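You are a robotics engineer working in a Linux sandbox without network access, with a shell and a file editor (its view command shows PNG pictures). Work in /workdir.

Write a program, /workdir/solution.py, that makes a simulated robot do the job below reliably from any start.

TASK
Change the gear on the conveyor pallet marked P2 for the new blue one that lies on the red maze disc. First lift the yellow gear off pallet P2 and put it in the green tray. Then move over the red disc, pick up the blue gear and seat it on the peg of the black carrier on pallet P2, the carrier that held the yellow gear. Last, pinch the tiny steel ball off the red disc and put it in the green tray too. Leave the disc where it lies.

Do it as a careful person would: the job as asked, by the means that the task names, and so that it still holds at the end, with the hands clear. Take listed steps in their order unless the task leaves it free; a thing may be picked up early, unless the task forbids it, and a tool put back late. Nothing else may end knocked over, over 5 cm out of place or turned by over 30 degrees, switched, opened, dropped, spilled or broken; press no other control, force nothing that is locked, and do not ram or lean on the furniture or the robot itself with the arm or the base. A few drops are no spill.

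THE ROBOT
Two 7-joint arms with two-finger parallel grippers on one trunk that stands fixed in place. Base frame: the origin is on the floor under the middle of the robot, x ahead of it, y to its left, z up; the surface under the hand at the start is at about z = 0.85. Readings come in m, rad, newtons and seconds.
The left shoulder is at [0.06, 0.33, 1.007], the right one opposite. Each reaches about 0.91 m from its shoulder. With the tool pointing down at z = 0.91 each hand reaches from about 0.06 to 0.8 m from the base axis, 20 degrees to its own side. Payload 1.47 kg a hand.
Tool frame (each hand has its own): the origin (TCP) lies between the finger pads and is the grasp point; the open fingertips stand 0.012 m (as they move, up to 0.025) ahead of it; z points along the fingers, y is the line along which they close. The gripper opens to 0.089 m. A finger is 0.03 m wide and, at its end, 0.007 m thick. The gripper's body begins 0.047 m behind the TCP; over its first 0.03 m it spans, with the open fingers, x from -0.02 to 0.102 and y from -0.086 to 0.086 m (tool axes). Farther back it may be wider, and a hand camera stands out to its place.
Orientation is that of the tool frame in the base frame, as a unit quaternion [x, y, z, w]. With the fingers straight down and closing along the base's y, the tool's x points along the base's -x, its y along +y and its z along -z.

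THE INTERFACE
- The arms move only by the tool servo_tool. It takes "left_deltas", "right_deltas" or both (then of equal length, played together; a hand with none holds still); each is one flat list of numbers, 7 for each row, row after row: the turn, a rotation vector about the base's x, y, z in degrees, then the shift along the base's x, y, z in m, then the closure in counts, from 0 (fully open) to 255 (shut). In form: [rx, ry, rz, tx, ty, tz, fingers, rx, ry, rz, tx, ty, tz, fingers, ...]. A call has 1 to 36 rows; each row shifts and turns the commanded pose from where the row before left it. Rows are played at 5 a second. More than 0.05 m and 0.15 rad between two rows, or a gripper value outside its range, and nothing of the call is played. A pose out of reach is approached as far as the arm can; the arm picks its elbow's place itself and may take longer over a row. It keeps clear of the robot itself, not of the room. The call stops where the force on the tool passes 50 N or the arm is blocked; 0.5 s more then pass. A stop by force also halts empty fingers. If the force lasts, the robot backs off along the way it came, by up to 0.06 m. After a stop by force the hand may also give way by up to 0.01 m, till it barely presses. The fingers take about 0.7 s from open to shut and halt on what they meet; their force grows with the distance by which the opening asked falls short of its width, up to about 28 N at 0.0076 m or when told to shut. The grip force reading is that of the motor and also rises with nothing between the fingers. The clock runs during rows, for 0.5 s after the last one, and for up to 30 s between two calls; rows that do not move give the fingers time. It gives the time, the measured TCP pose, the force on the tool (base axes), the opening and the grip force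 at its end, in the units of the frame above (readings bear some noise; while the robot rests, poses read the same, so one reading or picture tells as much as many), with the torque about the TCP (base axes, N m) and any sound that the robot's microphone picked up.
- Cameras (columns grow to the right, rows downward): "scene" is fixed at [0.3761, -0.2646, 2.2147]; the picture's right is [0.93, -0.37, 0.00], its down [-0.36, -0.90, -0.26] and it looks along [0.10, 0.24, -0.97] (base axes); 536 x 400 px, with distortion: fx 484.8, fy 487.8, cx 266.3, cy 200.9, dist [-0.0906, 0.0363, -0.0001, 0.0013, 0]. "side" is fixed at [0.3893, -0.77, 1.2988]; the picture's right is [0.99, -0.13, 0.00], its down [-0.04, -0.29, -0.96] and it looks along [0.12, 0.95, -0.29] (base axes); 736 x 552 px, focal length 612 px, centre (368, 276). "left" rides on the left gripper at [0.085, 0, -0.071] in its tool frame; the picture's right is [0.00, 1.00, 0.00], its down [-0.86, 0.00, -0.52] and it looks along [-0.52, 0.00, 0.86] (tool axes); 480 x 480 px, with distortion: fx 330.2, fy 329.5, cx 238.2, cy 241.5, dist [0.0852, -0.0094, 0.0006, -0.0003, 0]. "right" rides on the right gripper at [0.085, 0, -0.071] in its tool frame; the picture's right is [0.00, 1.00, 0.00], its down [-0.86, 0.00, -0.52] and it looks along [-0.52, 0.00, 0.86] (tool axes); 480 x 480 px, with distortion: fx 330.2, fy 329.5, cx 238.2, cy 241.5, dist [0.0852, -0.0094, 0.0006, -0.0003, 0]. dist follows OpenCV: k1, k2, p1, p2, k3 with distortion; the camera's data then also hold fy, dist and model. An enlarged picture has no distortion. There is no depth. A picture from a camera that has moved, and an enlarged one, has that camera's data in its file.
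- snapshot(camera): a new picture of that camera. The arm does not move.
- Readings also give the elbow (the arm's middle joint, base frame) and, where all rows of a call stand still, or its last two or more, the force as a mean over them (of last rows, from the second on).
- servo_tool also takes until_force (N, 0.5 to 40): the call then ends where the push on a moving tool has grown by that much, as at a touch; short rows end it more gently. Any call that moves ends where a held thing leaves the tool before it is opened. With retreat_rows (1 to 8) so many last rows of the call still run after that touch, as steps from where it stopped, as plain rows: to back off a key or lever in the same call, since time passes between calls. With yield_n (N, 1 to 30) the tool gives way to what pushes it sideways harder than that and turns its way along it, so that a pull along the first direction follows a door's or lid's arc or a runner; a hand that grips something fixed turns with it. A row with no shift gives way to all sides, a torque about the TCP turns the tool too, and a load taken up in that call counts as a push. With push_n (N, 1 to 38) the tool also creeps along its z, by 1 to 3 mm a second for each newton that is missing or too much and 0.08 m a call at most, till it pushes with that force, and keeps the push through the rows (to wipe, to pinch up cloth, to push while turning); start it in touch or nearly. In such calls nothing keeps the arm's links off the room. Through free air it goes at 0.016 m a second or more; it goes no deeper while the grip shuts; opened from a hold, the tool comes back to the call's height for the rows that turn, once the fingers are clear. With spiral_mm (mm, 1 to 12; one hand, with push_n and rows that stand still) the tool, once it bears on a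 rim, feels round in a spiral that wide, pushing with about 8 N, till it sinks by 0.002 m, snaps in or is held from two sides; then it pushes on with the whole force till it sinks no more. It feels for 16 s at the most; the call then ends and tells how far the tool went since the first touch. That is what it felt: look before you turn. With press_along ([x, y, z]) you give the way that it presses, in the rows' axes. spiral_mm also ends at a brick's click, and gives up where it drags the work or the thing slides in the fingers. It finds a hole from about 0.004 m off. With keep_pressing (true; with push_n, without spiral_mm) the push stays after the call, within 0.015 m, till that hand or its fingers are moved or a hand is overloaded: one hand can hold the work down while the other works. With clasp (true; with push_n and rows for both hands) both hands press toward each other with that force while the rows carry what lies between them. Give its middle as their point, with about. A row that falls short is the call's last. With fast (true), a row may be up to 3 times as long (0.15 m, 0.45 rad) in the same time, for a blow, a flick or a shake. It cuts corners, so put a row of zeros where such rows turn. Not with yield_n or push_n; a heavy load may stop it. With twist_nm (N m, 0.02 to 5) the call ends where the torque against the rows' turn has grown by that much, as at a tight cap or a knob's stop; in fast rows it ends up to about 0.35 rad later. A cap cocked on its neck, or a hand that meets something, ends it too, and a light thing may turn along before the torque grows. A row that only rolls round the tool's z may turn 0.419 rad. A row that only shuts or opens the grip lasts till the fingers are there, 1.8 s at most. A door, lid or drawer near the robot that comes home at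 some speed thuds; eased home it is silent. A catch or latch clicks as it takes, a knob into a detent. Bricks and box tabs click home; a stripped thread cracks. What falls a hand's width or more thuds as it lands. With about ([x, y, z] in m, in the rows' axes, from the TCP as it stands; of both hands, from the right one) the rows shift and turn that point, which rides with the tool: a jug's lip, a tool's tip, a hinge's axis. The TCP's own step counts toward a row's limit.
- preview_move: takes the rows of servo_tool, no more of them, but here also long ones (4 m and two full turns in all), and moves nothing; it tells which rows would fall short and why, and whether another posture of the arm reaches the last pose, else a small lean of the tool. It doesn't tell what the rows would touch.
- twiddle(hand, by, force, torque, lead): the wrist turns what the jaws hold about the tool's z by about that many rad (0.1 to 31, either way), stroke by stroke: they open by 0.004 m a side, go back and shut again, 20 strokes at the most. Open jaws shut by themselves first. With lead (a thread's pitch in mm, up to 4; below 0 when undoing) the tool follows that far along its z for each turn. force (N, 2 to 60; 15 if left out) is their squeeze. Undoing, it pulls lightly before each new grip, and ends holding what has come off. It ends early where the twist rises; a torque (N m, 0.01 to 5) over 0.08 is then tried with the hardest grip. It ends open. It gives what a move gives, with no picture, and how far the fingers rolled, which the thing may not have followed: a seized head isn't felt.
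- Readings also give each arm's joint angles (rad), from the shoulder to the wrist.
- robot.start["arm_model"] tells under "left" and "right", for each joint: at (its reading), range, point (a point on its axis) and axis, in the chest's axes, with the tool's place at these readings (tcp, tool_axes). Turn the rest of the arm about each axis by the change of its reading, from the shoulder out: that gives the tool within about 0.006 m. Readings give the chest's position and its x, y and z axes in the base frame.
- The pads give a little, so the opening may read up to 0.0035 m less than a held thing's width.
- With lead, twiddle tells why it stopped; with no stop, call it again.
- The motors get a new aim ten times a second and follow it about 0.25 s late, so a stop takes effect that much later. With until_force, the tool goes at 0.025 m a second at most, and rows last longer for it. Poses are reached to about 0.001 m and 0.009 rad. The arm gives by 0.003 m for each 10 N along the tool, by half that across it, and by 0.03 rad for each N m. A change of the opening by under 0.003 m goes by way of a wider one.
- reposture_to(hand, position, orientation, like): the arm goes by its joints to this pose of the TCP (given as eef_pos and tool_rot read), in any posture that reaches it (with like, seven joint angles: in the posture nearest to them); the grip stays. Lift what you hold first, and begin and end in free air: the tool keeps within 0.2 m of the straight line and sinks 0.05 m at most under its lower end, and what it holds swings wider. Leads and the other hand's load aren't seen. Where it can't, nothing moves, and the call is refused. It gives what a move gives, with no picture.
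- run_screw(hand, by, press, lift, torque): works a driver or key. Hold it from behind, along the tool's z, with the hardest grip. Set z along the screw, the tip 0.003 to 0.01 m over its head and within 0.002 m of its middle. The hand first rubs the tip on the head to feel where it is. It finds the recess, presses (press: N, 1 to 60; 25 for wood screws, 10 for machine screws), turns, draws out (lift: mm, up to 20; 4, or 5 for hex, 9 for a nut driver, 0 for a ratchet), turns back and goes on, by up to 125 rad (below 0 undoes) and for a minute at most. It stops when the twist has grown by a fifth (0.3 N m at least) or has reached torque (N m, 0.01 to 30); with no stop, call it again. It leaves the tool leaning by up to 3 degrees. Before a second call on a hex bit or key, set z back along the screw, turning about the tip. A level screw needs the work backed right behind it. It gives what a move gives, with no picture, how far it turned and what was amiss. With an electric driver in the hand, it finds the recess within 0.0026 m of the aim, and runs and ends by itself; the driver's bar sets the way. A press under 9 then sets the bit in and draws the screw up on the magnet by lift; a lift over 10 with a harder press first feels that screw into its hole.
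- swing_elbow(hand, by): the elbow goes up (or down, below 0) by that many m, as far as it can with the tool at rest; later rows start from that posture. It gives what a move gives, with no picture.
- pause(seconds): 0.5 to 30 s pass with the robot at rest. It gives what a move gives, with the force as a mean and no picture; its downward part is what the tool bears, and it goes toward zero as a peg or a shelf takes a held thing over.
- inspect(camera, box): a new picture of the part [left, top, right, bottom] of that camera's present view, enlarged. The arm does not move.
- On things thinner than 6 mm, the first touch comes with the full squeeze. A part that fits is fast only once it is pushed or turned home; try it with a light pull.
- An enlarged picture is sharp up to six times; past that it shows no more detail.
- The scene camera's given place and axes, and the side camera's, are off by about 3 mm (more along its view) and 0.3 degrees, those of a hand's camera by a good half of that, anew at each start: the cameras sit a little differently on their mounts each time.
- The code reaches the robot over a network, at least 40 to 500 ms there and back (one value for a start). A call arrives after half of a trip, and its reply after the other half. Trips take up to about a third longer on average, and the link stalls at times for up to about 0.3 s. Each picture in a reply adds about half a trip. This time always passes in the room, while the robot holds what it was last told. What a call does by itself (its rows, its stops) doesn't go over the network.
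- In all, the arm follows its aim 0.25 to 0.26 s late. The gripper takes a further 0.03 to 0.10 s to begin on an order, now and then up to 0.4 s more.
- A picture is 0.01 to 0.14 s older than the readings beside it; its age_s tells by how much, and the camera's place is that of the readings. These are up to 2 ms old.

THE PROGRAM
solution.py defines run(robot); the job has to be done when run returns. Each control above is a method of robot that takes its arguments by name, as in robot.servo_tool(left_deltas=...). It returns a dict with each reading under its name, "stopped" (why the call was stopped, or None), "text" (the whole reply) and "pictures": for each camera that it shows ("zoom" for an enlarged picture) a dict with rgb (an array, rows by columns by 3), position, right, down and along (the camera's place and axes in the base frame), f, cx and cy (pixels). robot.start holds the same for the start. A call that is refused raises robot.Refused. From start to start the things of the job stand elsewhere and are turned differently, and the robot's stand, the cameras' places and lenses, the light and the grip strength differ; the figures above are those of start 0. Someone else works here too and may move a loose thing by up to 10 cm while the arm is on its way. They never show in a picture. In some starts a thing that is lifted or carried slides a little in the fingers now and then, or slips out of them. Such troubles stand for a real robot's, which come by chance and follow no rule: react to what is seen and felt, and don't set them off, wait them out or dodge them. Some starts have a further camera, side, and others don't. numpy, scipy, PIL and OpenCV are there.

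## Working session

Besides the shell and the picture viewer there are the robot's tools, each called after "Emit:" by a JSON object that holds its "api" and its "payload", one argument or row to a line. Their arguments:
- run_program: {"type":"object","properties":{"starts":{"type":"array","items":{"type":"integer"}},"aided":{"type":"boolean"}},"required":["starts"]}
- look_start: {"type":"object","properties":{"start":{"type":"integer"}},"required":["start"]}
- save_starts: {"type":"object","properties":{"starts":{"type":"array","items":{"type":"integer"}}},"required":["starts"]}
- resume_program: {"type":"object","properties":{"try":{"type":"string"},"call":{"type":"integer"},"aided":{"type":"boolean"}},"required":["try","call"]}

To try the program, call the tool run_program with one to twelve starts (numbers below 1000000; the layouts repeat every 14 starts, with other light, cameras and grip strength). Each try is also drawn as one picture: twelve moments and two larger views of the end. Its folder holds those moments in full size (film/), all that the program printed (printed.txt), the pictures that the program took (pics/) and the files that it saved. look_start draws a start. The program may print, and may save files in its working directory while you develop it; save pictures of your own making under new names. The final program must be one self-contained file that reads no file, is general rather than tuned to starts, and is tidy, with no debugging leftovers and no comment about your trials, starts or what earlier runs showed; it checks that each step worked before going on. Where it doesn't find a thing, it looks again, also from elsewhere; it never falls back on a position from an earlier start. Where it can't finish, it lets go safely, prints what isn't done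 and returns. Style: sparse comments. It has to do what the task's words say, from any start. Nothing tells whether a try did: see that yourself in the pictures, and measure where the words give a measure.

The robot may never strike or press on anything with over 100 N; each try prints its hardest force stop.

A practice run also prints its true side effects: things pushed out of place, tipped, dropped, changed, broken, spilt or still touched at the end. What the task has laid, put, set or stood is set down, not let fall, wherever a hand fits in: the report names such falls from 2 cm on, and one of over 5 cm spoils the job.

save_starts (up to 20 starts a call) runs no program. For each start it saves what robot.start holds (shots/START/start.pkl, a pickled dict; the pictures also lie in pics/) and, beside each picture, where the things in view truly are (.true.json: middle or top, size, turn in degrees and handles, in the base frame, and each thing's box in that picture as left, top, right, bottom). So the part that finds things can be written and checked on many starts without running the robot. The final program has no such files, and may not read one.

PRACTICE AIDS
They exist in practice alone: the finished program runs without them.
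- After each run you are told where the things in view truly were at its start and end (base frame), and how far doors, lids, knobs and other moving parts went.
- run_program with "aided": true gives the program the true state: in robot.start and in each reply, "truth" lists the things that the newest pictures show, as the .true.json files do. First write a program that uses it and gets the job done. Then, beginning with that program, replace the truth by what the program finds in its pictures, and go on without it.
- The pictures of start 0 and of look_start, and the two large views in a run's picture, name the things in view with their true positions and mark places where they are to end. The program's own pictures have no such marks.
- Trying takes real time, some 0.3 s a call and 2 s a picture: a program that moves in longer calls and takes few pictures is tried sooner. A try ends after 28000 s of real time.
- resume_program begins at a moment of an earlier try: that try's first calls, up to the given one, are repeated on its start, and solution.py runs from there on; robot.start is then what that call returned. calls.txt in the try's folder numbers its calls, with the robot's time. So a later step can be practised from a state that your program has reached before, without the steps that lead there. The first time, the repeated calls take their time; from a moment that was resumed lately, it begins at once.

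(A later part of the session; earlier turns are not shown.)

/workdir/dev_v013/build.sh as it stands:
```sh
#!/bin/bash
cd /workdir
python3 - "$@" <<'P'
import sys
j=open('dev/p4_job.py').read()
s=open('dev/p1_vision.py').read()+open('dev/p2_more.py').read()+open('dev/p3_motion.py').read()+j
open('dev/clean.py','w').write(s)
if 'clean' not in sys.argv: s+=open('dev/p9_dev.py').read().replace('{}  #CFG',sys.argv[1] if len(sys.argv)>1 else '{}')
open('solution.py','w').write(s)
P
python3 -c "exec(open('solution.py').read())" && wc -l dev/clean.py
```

```bash
cd /workdir; cat dev/p4_job.py
```

```text
# ---------------------------------------------------------------- holding things

Load = namedtuple("Load", "part hold")
OTHER_FACE = Pose(np.zeros(3), np.diag([1.0, -1.0, -1.0]))
STEEPEST_FLAT_HOLD = 55


def opening(part):
    return min(OPEN, 2 * part.radius + (0.016 if part.teeth else 0.014))


def grip_hull(part):
    """The hull of the gripper round a part, less the fingertips' ends, which are meant to go close to the ground."""
    width = opening(part)
    return np.minimum(gripper_hull(width), [1, 1, fingertip(width) - (0.004 if part.teeth else 0.013)])


def grip_tilts(part):
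    return (0, 12, 22, 30, 38, 48, 60, 75, 90) if part.teeth else (0,)


def holds(part, tilt, cramped):
    """Tool poses in a part's frame; on a gear, those in which the pads bear squarely on its teeth.

    In a cramped place a gear is taken higher up, and the ball near the pads' edge.
    """
    tip = fingertip(2 * part.radius)
    if part is BALL:
        return stack([Pose(UP * (tip - BALL_RADIUS) + aside * heading(turn), tool_axes(turn, 0))
                      for aside in ((-0.01, 0.01) if cramped else (0,)) for turn in range(0, 360, 10)])
    cos, sin = np.cos(np.radians(tilt)), np.sin(np.radians(tilt))
    height = (0.018 if cramped else 0.006) + tip * cos + 0.015 * sin - part.height / 2
    off_palm = max(0, part.radius * sin + (part.height / 2 - height) * cos - 0.04)
    pitch = 360 / part.teeth
    turns = np.arange(0, 360, pitch / 2) if part.teeth % 2 else np.arange(pitch / 2, 360, pitch)
    poses = [Pose(UP * height - off_palm * axes[:, 2], axes) for axes in (tool_axes(turn + 90, tilt) for turn in turns)]
    return stack(poses + [OTHER_FACE.then(pose) for pose in poses])


def hold_on(thing, tool):
    """The load that a thing makes in a tool, with the face toward the hand's camera as its top."""
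    hold = frame(thing).inverse().then(tool)
    return Load(thing.part, hold if hold.axes[2, 0] > hold.axes[2, 2] else OTHER_FACE.then(hold))


def placings(load, spots):
    """Tool poses that have a load at one of the spots, turned any way: flat, or leaning so that it settles flat."""
    part, hold = load
    tilt = np.arccos(np.clip(-hold.axes[2, 2], -1, 1))
    if tilt > np.radians(STEEPEST_FLAT_HOLD):
        axes = Rotation.from_rotvec(np.cross(UP, hold.axes[:, 2]) / np.sin(tilt) * (tilt - np.radians(45))).as_matrix()
        hold = Pose(UP * (Thing(part, 0, axes, 0).half_height - part.height / 2), axes).then(hold)
    if not len(spots):
        raise Trouble(f"there is no room for the {part.name}")
    leans = [tool_axes(0, lean) @ tool_axes(0, 0) for lean in ((0,) if part.teeth else (0, -18, 18))]
    turns = [yawed(turn) @ lean for lean in leans for turn in range(0, 360, 10)]
    return stack([Pose(spot, axes) for spot in spots for axes in turns]).then(hold)


def alike(a, b):
    return np.linalg.norm(a.position - b.position) < 0.008 and turn_between(a.axes, b.axes) < 6


# ---------------------------------------------------------------- the job

ATTEMPTS = 12


class Job:
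    def __init__(self, robot):
        self.robot, self.cell = robot, Cell()
        readings = dict(robot.start)
        self.arms = [Arm(robot, name, readings, self.cell) for name in ("left", "right")]
        self.placed, self.false_balls = set(), []

    def call_on(self, arm):
        """Clear the way for one arm, or for none."""
        for other in self.arms:
            if other is not arm:
                other.park()
        return arm

    # ---- finding

    def overview(self, parts):
        """Get rough places from the fixed cameras, with the arms out of the way; tells whether all were found."""
        self.call_on(None)
        for camera in ("scene", "side"):
            if parts and camera in self.robot.start["pictures"]:
                view = View(self.robot.snapshot(camera=camera)["pictures"][camera])
                parts = [part for part in parts if not self.see_roughly(part, view)]
        return not parts

    def see_roughly(self, part, view):
        def at_level(level):
            return detect(part, view, level + part.height / 2, level + part.height / 2, *WORKSPACE)

        if part.teeth and CARRIER in self.cell:
            thing = at_level(self.cell.seat[2])
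            if thing is None or self.cell.off_conveyor(thing.centre) > BENCH_BACK:
                thing = at_level(BENCH + 0.01)
        else:
            thing = at_level(BENCH + {YELLOW: CONVEYOR_ABOVE_BENCH, BLUE: DISC.height}.get(part, 0))
        if thing:
            self.cell[part] = thing
        return bool(thing)

    def viewpoint(self, arms, target, distance, like=None):
        """An arm and a pose from which its camera sees a target clear of the fingers and what they hold."""
        options = []
        for arm in arms:
            off_axis = np.radians(12 if arm.load else 27)
            aim = CAMERA + distance * np.array([-np.sin(off_axis), 0, np.cos(off_axis)])
            turns, tilts = np.mgrid[-90:91:15, 4:45:8].reshape(2, -1)
            axes = np.array([tool_axes(arm.bearing(target) + turn, tilt) for turn, tilt in zip(turns, tilts)])
            if like is None:
                cost = ((tilts - np.degrees(off_axis)) / 15) ** 2
            else:
                axes = np.vstack([axes, [like]])
                cost = turn_between(axes, like) / 10
            poses = Pose(target - axes @ aim, axes)
            cost += arm.rate(poses, arm.hull(), lift=False) + 2 * arm.parked
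            options.append((cost.min(), arm, poses.pick(cost.argmin())))
        cost, arm, pose = min(options, key=lambda option: option[0])
        if not np.isfinite(cost):
            raise Trouble("no hand can get a view of the place")
        return arm, pose

    def look_at(self, target, distance, arms=None, like=None):
        arm, pose = self.viewpoint(arms or self.arms, target, distance, like)
        self.call_on(arm).travel(pose, 0.03)
        if not arm.load:
            arm.set_fingers(OPEN)
        return arm, arm.look()

    def see(self, part, view):
        """Update a part's place from a hand's picture; tells whether it is there."""
        known = self.cell[part]
        if part.teeth:
            thing = see_gear(view, known)
        elif part is DISC:
            thing = see_disc(view, known)
        else:
            thing = detect(part, view, known.centre[2], known.centre[2], known.centre, 0.25, known)
        if thing is None:
            return False
        as_known = np.linalg.norm(thing.centre - known.centre) < 0.005
        if thing.support < (0.2 if not part.teeth else 0.35 if as_known else 0.5):
            return False
        self.cell[part] = thing
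        return True

    def find(self, part):
        """Look at a part from close by, searching for it if it is not where it was."""
        distance = 0.14 + 1.9 * part.radius
        for search in (lambda: part in self.cell, lambda: self.overview([part]), lambda: self.sweep(part)):
            if search():
                view = self.look_at(self.cell[part].centre, distance)[1]
                if self.see(part, view):
                    return view
        raise Trouble(f"the {part.name} is not to be seen")

    def sweep(self, part):
        """Search the bench and the conveyor's near side with the hands' cameras."""
        return any(self.see_roughly(part, self.look_at(np.array([x, y, BENCH + 0.08]), 0.42)[1])
                   for x, y in ((0.55, -0.1), (0.5, 0.2), (0.45, 0.45), (0.35, 0.05), (0.4, -0.35)))

    def find_with(self, arm, part, distance, like=None):
        """Look for the tray or the carrier past what the hand holds."""
        for farther in (0, 0.05, 0.12):
            view = self.look_at(self.cell[part].centre, distance + farther, [arm], like)[1]
            self.see_load(arm, view)
            if self.see(part, view):
                return
        raise Trouble(f"the {part.name} is not to be seen")

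    def see_load(self, arm, view):
        """Measure how a gear lies in the fingers; it may have slid."""
        if arm.load.part.teeth:
            arm.load = hold_on(see_held_gear(view, arm.held()), arm.pose)

    def check_tray(self, arm, view):
        """Make sure from right above that the tray still stands where it was measured from farther off."""
        known = self.cell[TRAY]
        if self.see(TRAY, view) and apart(self.cell[TRAY].centre, known.centre) < 0.01:
            self.cell[TRAY] = known
            return
        self.find_with(arm, TRAY, 0.34)
        if YELLOW in self.placed:
            self.find_with(arm, YELLOW, 0.26)

    def see_ball(self, arm, view, radius, least):
        """Update the ball's place from an enlarged picture of where it should be; tells whether it is there."""
        known = self.cell[BALL].centre
        places, trust = self.cell.ball_places(known, radius, 0.0004)
        centre, score = peak(ball_scores(arm.look_closely(view, known, radius + 0.015), places) * trust, places)
        if score > least:
            self.cell[BALL] = Thing(BALL, centre, yawed(0), score)
        return score > least

    def scan_for_ball(self, middle):
        """Look at an area from several sides: glare and screws under the disc's cover do not agree between them."""
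        places, trust = self.cell.ball_places(middle, 0.11, 0.0007)
        for miss in self.false_balls:
            trust[np.linalg.norm(places - miss, axis=-1) < 0.006] *= 0.8
        arm, scores = self.viewpoint(self.arms, middle, 0.24)[0], []
        for turn, tilt in ((0, 27), (-70, 8), (0, 4), (70, 8), (35, 20), (-35, 36)):
            view = self.look_at(middle, 0.24, [arm], tool_axes(arm.bearing(middle) + turn, tilt))[1]
            scores.append(cv2.dilate(ball_scores(arm.look_closely(view, middle, 0.115), places), np.ones((5, 5))))
            if len(scores) > 2:
                centre, score = peak(np.sort(scores, axis=0)[-2:].mean(0) * trust, places)
                if score > 0.5:
                    break
        return Thing(BALL, centre, yawed(0), score)

    def find_ball(self):
        """Look where the ball was last; else search the disc, the tray and the bench, nearest first."""
        if BALL in self.cell and self.see_ball(*self.look_at(self.cell[BALL].centre, 0.22), 0.03, 0.42):
            return
        self.find(DISC)
        disc, tray = self.cell[DISC], self.cell[TRAY]
        areas = [self.cell.pop(BALL).centre] if BALL in self.cell else []
        areas += [disc.centre + UP * DISC.height / 2, tray.centre - UP * TRAY.height / 2]
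        areas += [spot for spot in self.cell.on_bench(disc.centre, np.arange(-0.45, 0.61, 0.15), (0.05, -0.08))
                  if abs(spot[1]) < 0.55]
        found = []
        for area in sorted(areas, key=lambda area: apart(area, areas[0])):
            found.append(self.scan_for_ball(area))
            if found[-1].support > 0.4:
                break
        ball = max(found, key=lambda ball: ball.support)
        if ball.support < 0.28:
            raise Trouble("the steel ball is not to be seen")
        self.cell[BALL] = ball

    # ---- planning

    def tray_spots(self, part, alongs, acrosses):
        z = TRAY_FLOOR + (part.height - TRAY.height) / 2
        return frame(self.cell[TRAY]).carry(np.array([[x, y, z] for x in alongs for y in acrosses]))

    def goals(self, part):
        """Where a part's middle may end."""
        if part is BLUE:
            return [self.cell.seat + UP * BLUE.height / 2]
        if part is YELLOW:
            return self.tray_spots(YELLOW, np.linspace(-0.036, 0.036, 9), (-0.01, 0, 0.01))
        return [spot for spot in self.tray_spots(BALL, np.linspace(-0.07, 0.07, 21), (-0.016, 0, 0.016))
                if YELLOW not in self.cell or apart(spot, self.cell[YELLOW].centre) > YELLOW.radius + 0.018]

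    def resting_places(self, part):
        """Free places on the bench, in line with the disc."""
        spots = self.cell.on_bench(self.cell[DISC].centre, np.arange(-0.3, 0.31, 0.04), (0, -0.04))
        return [spot + UP * part.height / 2 for spot in spots
                if all(thing.outside(spot) > part.radius + 0.015 for other, thing in self.cell.items() if other is not part)]

    def plan(self, part, cramped):
        """The arm and holds with which to take a part, and a place on the bench if it has to change hands or grip."""
        ways = [(arm, tilt) for arm in self.arms for tilt in grip_tilts(part)]
        hull, grips = grip_hull(part), {tilt: holds(part, tilt, cramped) for tilt in grip_tilts(part)}

        def taking(place):
            return np.array([arm.rate(place.then(grips[tilt]), hull, part).min() + ((tilt - 22) / 25) ** 2
                             for arm, tilt in ways])

        def leaving(spots, wanted):
            return np.array([arm.rate(placings(Load(part, grips[tilt].pick(0)), spots), hull, part).min() if want else np.inf
                             for (arm, tilt), want in zip(ways, wanted)])

        first = taking(frame(self.cell[part]))
        last = leaving(self.goals(part), [tilt < STEEPEST_FLAT_HOLD for _, tilt in ways])
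        options = [(first + last, 0.0, None)]
        if (first + last).min() > 8:
            options += [(first + leaving([spot], np.isfinite(first)), 4 + (taking(Pose(spot, yawed(0))) + last).min(), spot)
                        for spot in self.resting_places(part)]
        costs, rest, spot = min(options, key=lambda option: option[0].min() + option[1])
        arm, tilt = ways[costs.argmin()]
        return (arm, grips[tilt], spot) if np.isfinite(costs.min() + rest) else None

    # ---- handling

    def home_in(self, arm, aim, height):
        """Hover over the pose that `aim` gives, until a picture from there bears it out."""
        goal = aim(None, None)
        for _ in range(5):
            arm.travel(goal.backed(height))
            goal, before = aim(arm.look(), goal), goal
            if alike(goal, before):
                return goal
        raise Trouble("the goal does not stay put")

    def take_gear(self, arm, part, grips):
        def aim(view, like):
            if view and not self.see(part, view):
                raise arm.blocked(like, f"does not see the {part.name} under it")
            return arm.choose(frame(self.cell[part]).then(grips), grip_hull(part), part, like)

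        above = self.cell[part].half_height + 0.0195
        self.call_on(arm).set_fingers(OPEN)
        grasp = self.home_in(arm, aim, above + 0.021)
        arm.line_up(grasp.backed(above), 0.003)
        grasp, before = aim(arm.look(), grasp), grasp
        if not alike(grasp, before):
            raise Trouble(f"the {part.name} has moved")
        arm.set_fingers(opening(part))
        arm.settle(grasp.backed(above), 0.0012)
        if arm.lower(grasp, 6) and arm.pose.position[2] > grasp.position[2] + 0.005:
            raise arm.blocked(grasp, f"came down on the {part.name}")
        arm.set_fingers(0)
        if abs(arm.width - 1.9 * part.radius) > 0.008:
            raise arm.blocked(grasp, f"missed the {part.name}")
        arm.load = hold_on(self.cell.pop(part), arm.pose)
        arm.rise(PEG_HEIGHT + 0.01)
        self.see_load(arm, arm.look())

    def take_ball(self, arm, grips):
        def doubt(pinch, reason):
            self.false_balls.append(self.cell.pop(BALL).centre)
            return arm.blocked(pinch, reason)

        def aim(view, like):
            if view and not self.see_ball(arm, view, 0.007, 0.28):
                raise doubt(like, "does not see the steel ball under it")
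            return arm.choose(frame(self.cell[BALL]).then(grips), grip_hull(BALL), BALL, like)

        self.call_on(arm).set_fingers(opening(BALL))
        pinch = self.home_in(arm, aim, 0.035)
        arm.line_up(pinch.raised(0.014), 0.0012)
        if not arm.lower(pinch.raised(-0.01), 3, 0.002) or arm.pose.position[2] > pinch.position[2] + 0.006:
            raise arm.blocked(pinch, "did not come down beside the steel ball")
        arm.set_fingers(0)
        if abs(arm.width - 2 * BALL_RADIUS) > BALL_RADIUS:
            raise doubt(pinch, "missed the steel ball")
        arm.load = hold_on(self.cell.pop(BALL)._replace(axes=yawed(tool_turn(pinch.axes))), pinch)
        arm.rise(0.015)

    def draw_clear(self, part):
        """Slide a gear to where the fingers fit round it, with the shut fingertips' corner in its bore."""
        gear = self.cell[part]
        shifts = np.array([length * heading(turn) for length in (0.02, 0.04, 0.06) for turn in range(0, 360, 15)])
        shift = shifts[self.cell.room(gear.centre + shifts, part).argmax()]
        bore = gear.centre + gear.axes[:, 2] * (part.height / 2 - 0.004)
        axes = np.array([tool_axes(azimuth(shift) + turn, tilt) for turn in range(60, 301, 15) for tilt in (22, 34, 46)])
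        starts, hull = Pose(bore - axes @ [-0.013, 0, fingertip(0)], axes), gripper_hull(0)
        ends = Pose(starts.position + shift, axes)
        costs = {arm: arm.rate(starts, hull, part) + arm.rate(ends, hull, part) for arm in self.arms}
        arm = min(costs, key=lambda arm: costs[arm].min())
        if not np.isfinite(costs[arm].min()):
            raise Trouble(f"no hand can get at the {part.name}")
        touch = starts.pick(costs[arm].argmin())
        self.call_on(arm).set_fingers(0)
        arm.travel(touch.raised(0.04))
        arm.line_up(touch.raised(0.012))
        if not arm.lower(touch.raised(-0.012), 3, 0.002):
            raise arm.blocked(touch, f"did not meet the {part.name}")
        arm.play(arm.path(arm.pose, Pose(arm.pose.position + shift, touch.axes), 0.004), until_force=12)
        arm.rise(0.03)

    def hover_with_load(self, arm, spots, height, over_tray=False):
        def aim(view, like):
            if view:
                self.see_load(arm, view)
                if over_tray:
                    self.check_tray(arm, view)
            return arm.choose(placings(arm.load, spots()), grip_hull(arm.load.part), like=like)

        return self.home_in(arm, aim, height)

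    def set_down(self, arm, spots, in_tray=False):
        goal = self.hover_with_load(arm, spots, TRAY.height + ROOM_TO_TRAVEL if in_tray else 0.04, in_tray)
        arm.line_up(goal.raised(0.015), 0.003)
        if not arm.lower(goal.raised(-0.015), 3.5, 0.0025) or arm.pose.position[2] > goal.position[2] + 0.014:
            raise arm.blocked(goal, f"could not set the {arm.load.part.name} down")
        arm.let_go(opening(arm.load.part))

    def seat(self, arm):
        def seated():
            return arm.pose.position[2] < goal.position[2] + PEG_HEIGHT / 2

        hover = PEG_HEIGHT + ROOM_TO_TRAVEL + 0.003
        for _ in range(2):
            goal = arm.choose(placings(arm.load, self.goals(BLUE)), grip_hull(BLUE))
            arm.travel(Pose(goal.position + hover * UP - 0.045 * heading(tool_turn(goal.axes)), goal.axes))
            view = arm.look()
            self.see_load(arm, view)
            if not self.see(CARRIER, view):
                self.find_with(arm, CARRIER, 0.21, goal.axes)
            goal = self.hover_with_load(arm, lambda: self.goals(BLUE), hover)
            arm.line_up(goal.raised(PEG_HEIGHT + 0.005), 0.0009)
            if arm.lower(goal.raised(-0.01), 6, 0.003) and not seated():
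                arm.feel_for_hole()
            if seated():
                return arm.let_go(opening(BLUE))
            arm.rise(0.02)
        raise arm.blocked(goal, "does not get the blue gear onto the peg")

    def move(self, part):
        """Bring a part from wherever it lies to its place, and look at it there."""
        for _ in range(5):
            if part is BALL:
                self.find_ball()
            else:
                self.find(part)
            if part in self.placed and self.in_place(part):
                return
            self.placed.discard(part)
            thing = self.cell[part]
            if self.cell[TRAY].outside(thing.centre) < part.radius:
                self.find(TRAY)
            can_slide = part.teeth and thing.lean < 45 and thing.foot < BENCH + 0.04
            under_brackets = self.cell.off_conveyor(thing.centre) < BRACKET_REACH + part.radius + 0.005
            plan = None if can_slide and under_brackets else self.plan(part, cramped=False)
            if plan is None and can_slide:
                self.draw_clear(part)
                continue
            plan = plan or self.plan(part, cramped=True)
            if plan is None:
                raise Trouble(f"no hand can bring the {part.name} to its place")
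            arm, grips, rest = plan
            if part is BALL:
                self.take_ball(arm, grips)
            else:
                self.take_gear(arm, part, grips)
            if rest is not None:
                self.set_down(arm, lambda: [rest])
                continue
            if part is BLUE:
                self.seat(arm)
            else:
                self.set_down(arm, lambda: self.goals(part), in_tray=True)
            self.placed.add(part)
        raise Trouble(f"the {part.name} does not come to rest in its place")

    # ---- checking

    def in_tray(self, part):
        tray, centre = self.cell[TRAY], self.cell[part].centre
        return tray.outside(centre) < -TRAY_WALL and centre[2] < tray.top - 0.015

    def in_place(self, part):
        thing, seat = self.cell[part], self.cell.seat
        if part is BLUE:
            return apart(thing.centre, seat) < 0.008 and abs(thing.foot - seat[2]) < 0.008 and thing.lean < 6
        return self.in_tray(part) and thing.lean < 6

    # ---- the steps

    def survey(self):
        self.overview([YELLOW, BLUE, TRAY, DISC])
        self.find(TRAY)
        view = self.find(YELLOW)
        seat = self.cell[YELLOW].centre - UP * YELLOW.height / 2
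        self.cell[CARRIER] = Thing(CARRIER, seat - UP * CARRIER.height / 2, yawed(carrier_direction(view, seat)), 0)
        for part in (DISC, BLUE):
            if part not in self.cell:
                self.find(part)

    def fit_blue(self):
        if BLUE not in self.placed:
            self.find(DISC)
        self.move(BLUE)

    def finish(self):
        """Clear the hands, and look once more at whatever no longer seems to be where it was left."""
        left = dict(self.cell)
        self.overview([YELLOW, BLUE])
        for part in (YELLOW, BLUE):
            if part not in self.placed or apart(self.cell[part].centre, left[part].centre) > 0.04:
                self.move(part)
        self.call_on(None)

    def free_hands(self):
        for arm in self.arms:
            if arm.load:
                self.set_down(arm, lambda: self.resting_places(arm.load.part))
            else:
                arm.set_fingers(min(OPEN, arm.width + 0.016))

    def withdraw(self):
        self.free_hands()
        self.call_on(None)

    def do(self, step):
        """Carry out a step, trying again after setbacks; tells whether it worked."""
        for attempt in range(ATTEMPTS):
            try:
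                if attempt:
                    self.free_hands()
                step()
                return True
            except (Trouble, ValueError, self.robot.Refused) as trouble:
                print(f"Setback: {trouble}")
        return False


def run(robot):
    job = Job(robot)
    steps = [("find the gears, the tray and the disc", job.survey),
             ("put the yellow gear in the tray", lambda: job.move(YELLOW)),
             ("seat the blue gear on the peg", job.fit_blue),
             ("put the steel ball in the tray", lambda: job.move(BALL)),
             ("check the result with the hands clear", job.finish)]
    for index, (_, step) in enumerate(steps):
        if not job.do(step):
            job.do(job.withdraw)
            print("Not done:", "; ".join(name for name, _ in steps[index:]))
            return
```

```bash
cd /workdir; cat dev/p9_dev.py; cat dev/short.sh; cat dev/t_draw.py; dev/build.sh; ls runs | wc -l
```

```text
# ================= development harness
import pickle as _pk, time as _tm, traceback as _tb
_run = run
NAMES = {YELLOW: '9-tooth gear', BLUE: '12-tooth gear', TRAY: 'passed-parts tray', DISC: 'maze disc', CARRIER: 'carrier', BALL: 'steel ball'}
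LOG = []
CFG = {}  #CFG
def log(*a):
    LOG.append(' '.join(str(x) for x in a)); open('log.txt', 'w').write('\n'.join(LOG) + '\n')
class Proxy:
    def __init__(s, r):
        s.r = r; s.start = r.start; s.Refused = r.Refused; s.T = {}; s.tag = ''; s.n = 0; s.last = r.start; s.note(r.start); s.calls = 0
        s.drops = 0; s.rng = np.random.default_rng(int(r.start['pictures']['scene']['rgb'][::7, ::7].sum()) + CFG.get('seed', 0)) if 'scene' in r.start['pictures'] else np.random.default_rng(0)
    def note(s, rep):
        for t in rep.get('truth', []) or []:
            old = s.T.get(t['name'])
            if old and 'centre' in t and t['name'] in NAMES.values() and np.linalg.norm(np.subtract(old['centre'], t['centre'])) > 0.004:
                log('      truth', t['name'], t['centre'], 'tilt', t.get('tilt'))
            s.T[t['name']] = t
    def __getattr__(s, name):
        f = getattr(s.r, name)
        def call(**k):
            if name == 'servo_tool' and CFG.get('drops', 0) > s.drops:
                hh = 'left' if 'left_deltas' in k else 'right'; d = np.reshape(k[hh + '_deltas'], (-1, 7)).copy()
                if d[0, 6] == 255 and CFG.get('wmin', .05) < s.last[hh + '_gripper_width'] < CFG.get('wmax', 1) and len(d) > 5 and 'until_force' not in k and s.rng.random() < CFG['p']:
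                    i = s.rng.integers(int(len(d) * CFG.get('from', 0)), len(d)); d = d[:i + 2]; d[i:, 6] = 0; s.drops += 1
                    r0 = f(**{hh + '_deltas': d.ravel().tolist()}); s.calls += 1; s.note(r0); log('FORCED DROP row', i, r0[hh + '_eef_pos'])
                    k = {hh + '_deltas': [0, 0, 0, 0, 0, .02, 0] * 2 + [0, 0, 0, 0, 0, 0, 255] * 6}
            rep = f(**k); s.calls += 1; s.note(rep)
            if name in ('snapshot', 'inspect'):
                s.n += 1
                _pk.dump({'rep': rep, 'T': dict(s.T), 'last': {a: b for a, b in s.last.items() if a not in ('pictures', 'truth')}}, open(f'p{s.n:02d}{s.tag}.pkl', 'wb'))
                log(f'   #{s.calls} picture {s.n}', name, k['camera'], s.tag); s.tag = ''
            elif 'time_s' in rep:
                h = 'left' if 'left_deltas' in k else 'right'
                d = np.reshape(k.get(h + '_deltas', [0] * 7), (-1, 7))
                err = (np.array(rep[h + '_eef_pos']) - s.last[h + '_eef_pos'] - d[:, 3:6].sum(0)) * 1e3
                A = Rotation.from_quat(rep[h + '_tool_rot']).as_matrix()
                ex = [f'{a}:{str(b)[:60]}' for a, b in rep.items() if not a.startswith(('left_', 'right_', 'chest', 'time_s', 'text', 'pictures', 'truth', 'right joints allow', 'left joints allow', 'stopped in')) and b]
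                log(f'   #{s.calls} t{rep["time_s"]}', h[0], f'{len(d)}r', rep[h + '_eef_pos'], f'az{tool_turn(A):.0f} tilt{np.degrees(np.arccos(min(1,-A[2,2]))):.0f}', 'err', err.round(1).tolist(), 'w', rep[h + '_gripper_width'],
                    'j', np.round(rep[h + '_joint angles'], 1).tolist(), 'F', rep[h + '_force'], {a: b for a, b in k.items() if 'deltas' not in a} or '', *ex)
                s.last = rep
            return rep
        return call
def _err(job, th):
    t = job.robot.T.get(NAMES[th.part])
    if not t: return np.round(th.centre, 4).tolist()
    c = np.array(t.get('centre', t.get('top'))) - (th.part is CARRIER) * UP * .0025
    return f'{np.round(th.centre,3).tolist()} err {np.round((th.centre - c) * 1e3, 1).tolist()}'
def _hook(name, after):
    f = getattr(Job, name)
    def g(self, *a, **k):
        t0 = _tm.process_time(); r = f(self, *a, **k); after(self, r, _tm.process_time() - t0, *a); return r
    setattr(Job, name, g)
def _seen(job, r, dt, part, view):
    th = job.cell.get(part)
    log(' see', part.name, r, *((_err(job, th), f'yaw {th.yaw:.0f} lean {th.lean:.1f} sup {th.support:.2f}') if r else ()), f'{dt:.1f}s')
_hook('see', _seen); _hook('see_roughly', _seen)
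def _load(job, r, dt, arm, view):
    if arm.load.part is BALL: return
    th = Thing(arm.load.part, *arm.pose.then(arm.load.hold.inverse()), 0)
    log(' load', _err(job, th), 'hold', np.round(arm.load.hold.inverse().position * 1e3, 1).tolist(), f'tilt {np.degrees(np.arccos(min(1,-arm.load.hold.axes[2,2]))):.1f}', 'cam', np.round(np.median(arm.fingertip_errors or [[0,0]],axis=0) * 1e3, 1).tolist())
_hook('see_load', _load)
_hook('plan', lambda job, r, dt, part: log('PLAN', part.name, r and (r[0].name, round(np.degrees(np.arccos(abs(r[1].axes[0,2,2])))), r[2]), f'{dt:.1f}s'))
_hook('scan_for_ball', lambda job, r, dt, *a: log(' scan', _err(job, r), f'sup {r.support:.2f}', f'{dt:.1f}s'))
_hook('see_ball', lambda job, r, dt, *a: log(' ball', r, _err(job, job.cell[BALL]), f'sup {job.cell[BALL].support:.2f}', f'{dt:.1f}s'))
_hook('draw_clear', lambda job, r, dt, part: log('DREW'))
def _misplace(name):
    f = getattr(Job, name)
    def g(self, arm, *a, **k):
        todo = self.__dict__.setdefault('todo', {n: list(x) for n, x in CFG.get('place', {}).items()})
        part, c, rng = arm.load.part, self.cell, self.robot.rng
        kinds = todo.get(part.name[0], [])
        if not kinds or not (name == 'seat' or k.get('in_tray')): return f(self, arm, *a, **k)
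        kind = kinds.pop(0); load = arm.load
        if isinstance(kind, tuple): kind = kind[rng.integers(len(kind))]
        left = np.cross(c.inward, UP); flat = c.seat * [1, 1, 0]; lean = 0
        if kind == 'corner': spot = frame(c[TRAY]).carry(np.array([[rng.choice([-1, 1]) * (.092 - part.radius), rng.choice([-1, 1]) * (.062 - part.radius), .035 + .025]]))[0]
        if kind == 'conv': spot = flat + left * rng.uniform(-.15, .05) + c.inward * (.09 + part.radius) + UP * .95
        if kind == 'belt': spot = flat + left * rng.choice([-.18, .18]) + UP * 1.015
        if kind == 'pallet': spot = c.seat + left * rng.uniform(-.05, .05) + c.inward * rng.uniform(0, .05) + UP * .045
        if kind == 'disc': spot = c[DISC].centre + heading(rng.uniform(-130, -30)) * rng.uniform(.1, .125) + UP * .04
        if kind == 'bench': spot = flat + left * rng.uniform(-.2, -.08) + c.inward * rng.uniform(.2, .3) + UP * (BENCH + part.height / 2 + .003)
        if kind in ('high', 'low'): spot = flat + left * -.2 + c.inward * .25 + UP * (BENCH + part.height / 2 + (.19 if kind == 'high' else .06))
        if kind == 'hiconv': spot = flat + left * -.15 + c.inward * .14 + UP * 1.05
        if kind in ('edge', 'flip'): spot = flat + left * rng.uniform(-.2, -.1) + c.inward * .26 + UP * (BENCH + part.radius + .003); lean = 90
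        arm.load = load
        P = stack([Pose(spot, yawed(t) @ Rotation.from_rotvec([0, 0, 0]).as_matrix()) for t in range(0, 360, 10)])
        if lean:
            y = load.hold.axes[:, 1]
            P = stack([Pose(spot, yawed(t) @ Rotation.from_rotvec(y * sg * np.radians(75 if kind == 'edge' else 140)).as_matrix()) for t in range(0, 360, 10) for sg in (-1, 1)])
        P = P.then(load.hold); cost = arm.rate(P, grip_hull(part), part)
        if not np.isfinite(cost.min()): log('CANNOT MISPLACE', kind); return f(self, arm, *a, **k)
        goal = P.pick(cost.argmin()); arm.travel(goal); arm.set_fingers(opening(part)); log('MISPLACED', kind, spot.round(3)); print('misplaced', kind)
        arm.load = None; c.note_fall(part, spot); arm.rise(.04)
        raise Trouble('misplaced')
    setattr(Job, name, g)
_misplace('set_down'); _misplace('seat')
_goals = Job.goals
def _g(self, part):
    g = _goals(self, part)
    if part is BLUE and 'offset' in CFG and not self.__dict__.get('felt'):
        g = [g[0] + CFG['offset'] * heading(self.__dict__.setdefault('od', self.robot.rng.uniform(0, 360)))]
    return g
Job.goals = _g
_init = Trouble.__init__
def _ti(self, *a): log('TROUBLE', *a); _init(self, *a)
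Trouble.__init__ = _ti
_feel = Arm.feel_for_hole
def _f(self): print('felt for hole'); _feel(self); log('FELT', self.readings['text'][:300])
Arm.feel_for_hole = _f
def run(robot):
    p = Proxy(robot)
    try: _run(p)
    except Exception: log(_tb.format_exc()); print(_tb.format_exc()[-700:])
    print('end', p.last['time_s'], 'pictures', p.n)
#!/bin/bash
# short.sh run_dir  : compact log
sed 's/ j \[[^]]*\]//; s/ F \[[^]]*\]//; s/\(tilt[0-9]*\) err \[[^]]*\]/\1/; s/stopped:stopped in row \([0-9]*\) ([a-z]* hand): /STOP\1 /; s/{.until_force.: \([0-9.]*\)}/uf\1/; s/, /,/g; s/  */ /g; s/ cam .*//' $1/log.txt | grep -v ' picture ' | cut -c1-130
exec(open('/workdir/dev/t_plan.py').read().split("if __name__")[0])
class Done(Exception): pass
for s in map(int,sys.argv[1:]):
    job,c,T=setup(s); print('start',s,'along',np.arange(-.3,.31,.1).round(1))
    def stop(arm): raise Done(arm.name[0])
    job.call_on=stop
    for out in (.06,.075,.09,.105,.12,.135):
        row=[]
        for al in np.arange(-.3,.31,.1):
            c[YELLOW]=Thing(YELLOW,c.on_bench(c.seat,[al],[out])[0]+UP*.0185,yawed(0),1)
            try: job.draw_clear(YELLOW)
            except Done as d: row.append(str(d))
            except Trouble: row.append('-')
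        print(' out',out,' '.join(row))
1336 dev/clean.py
74
```

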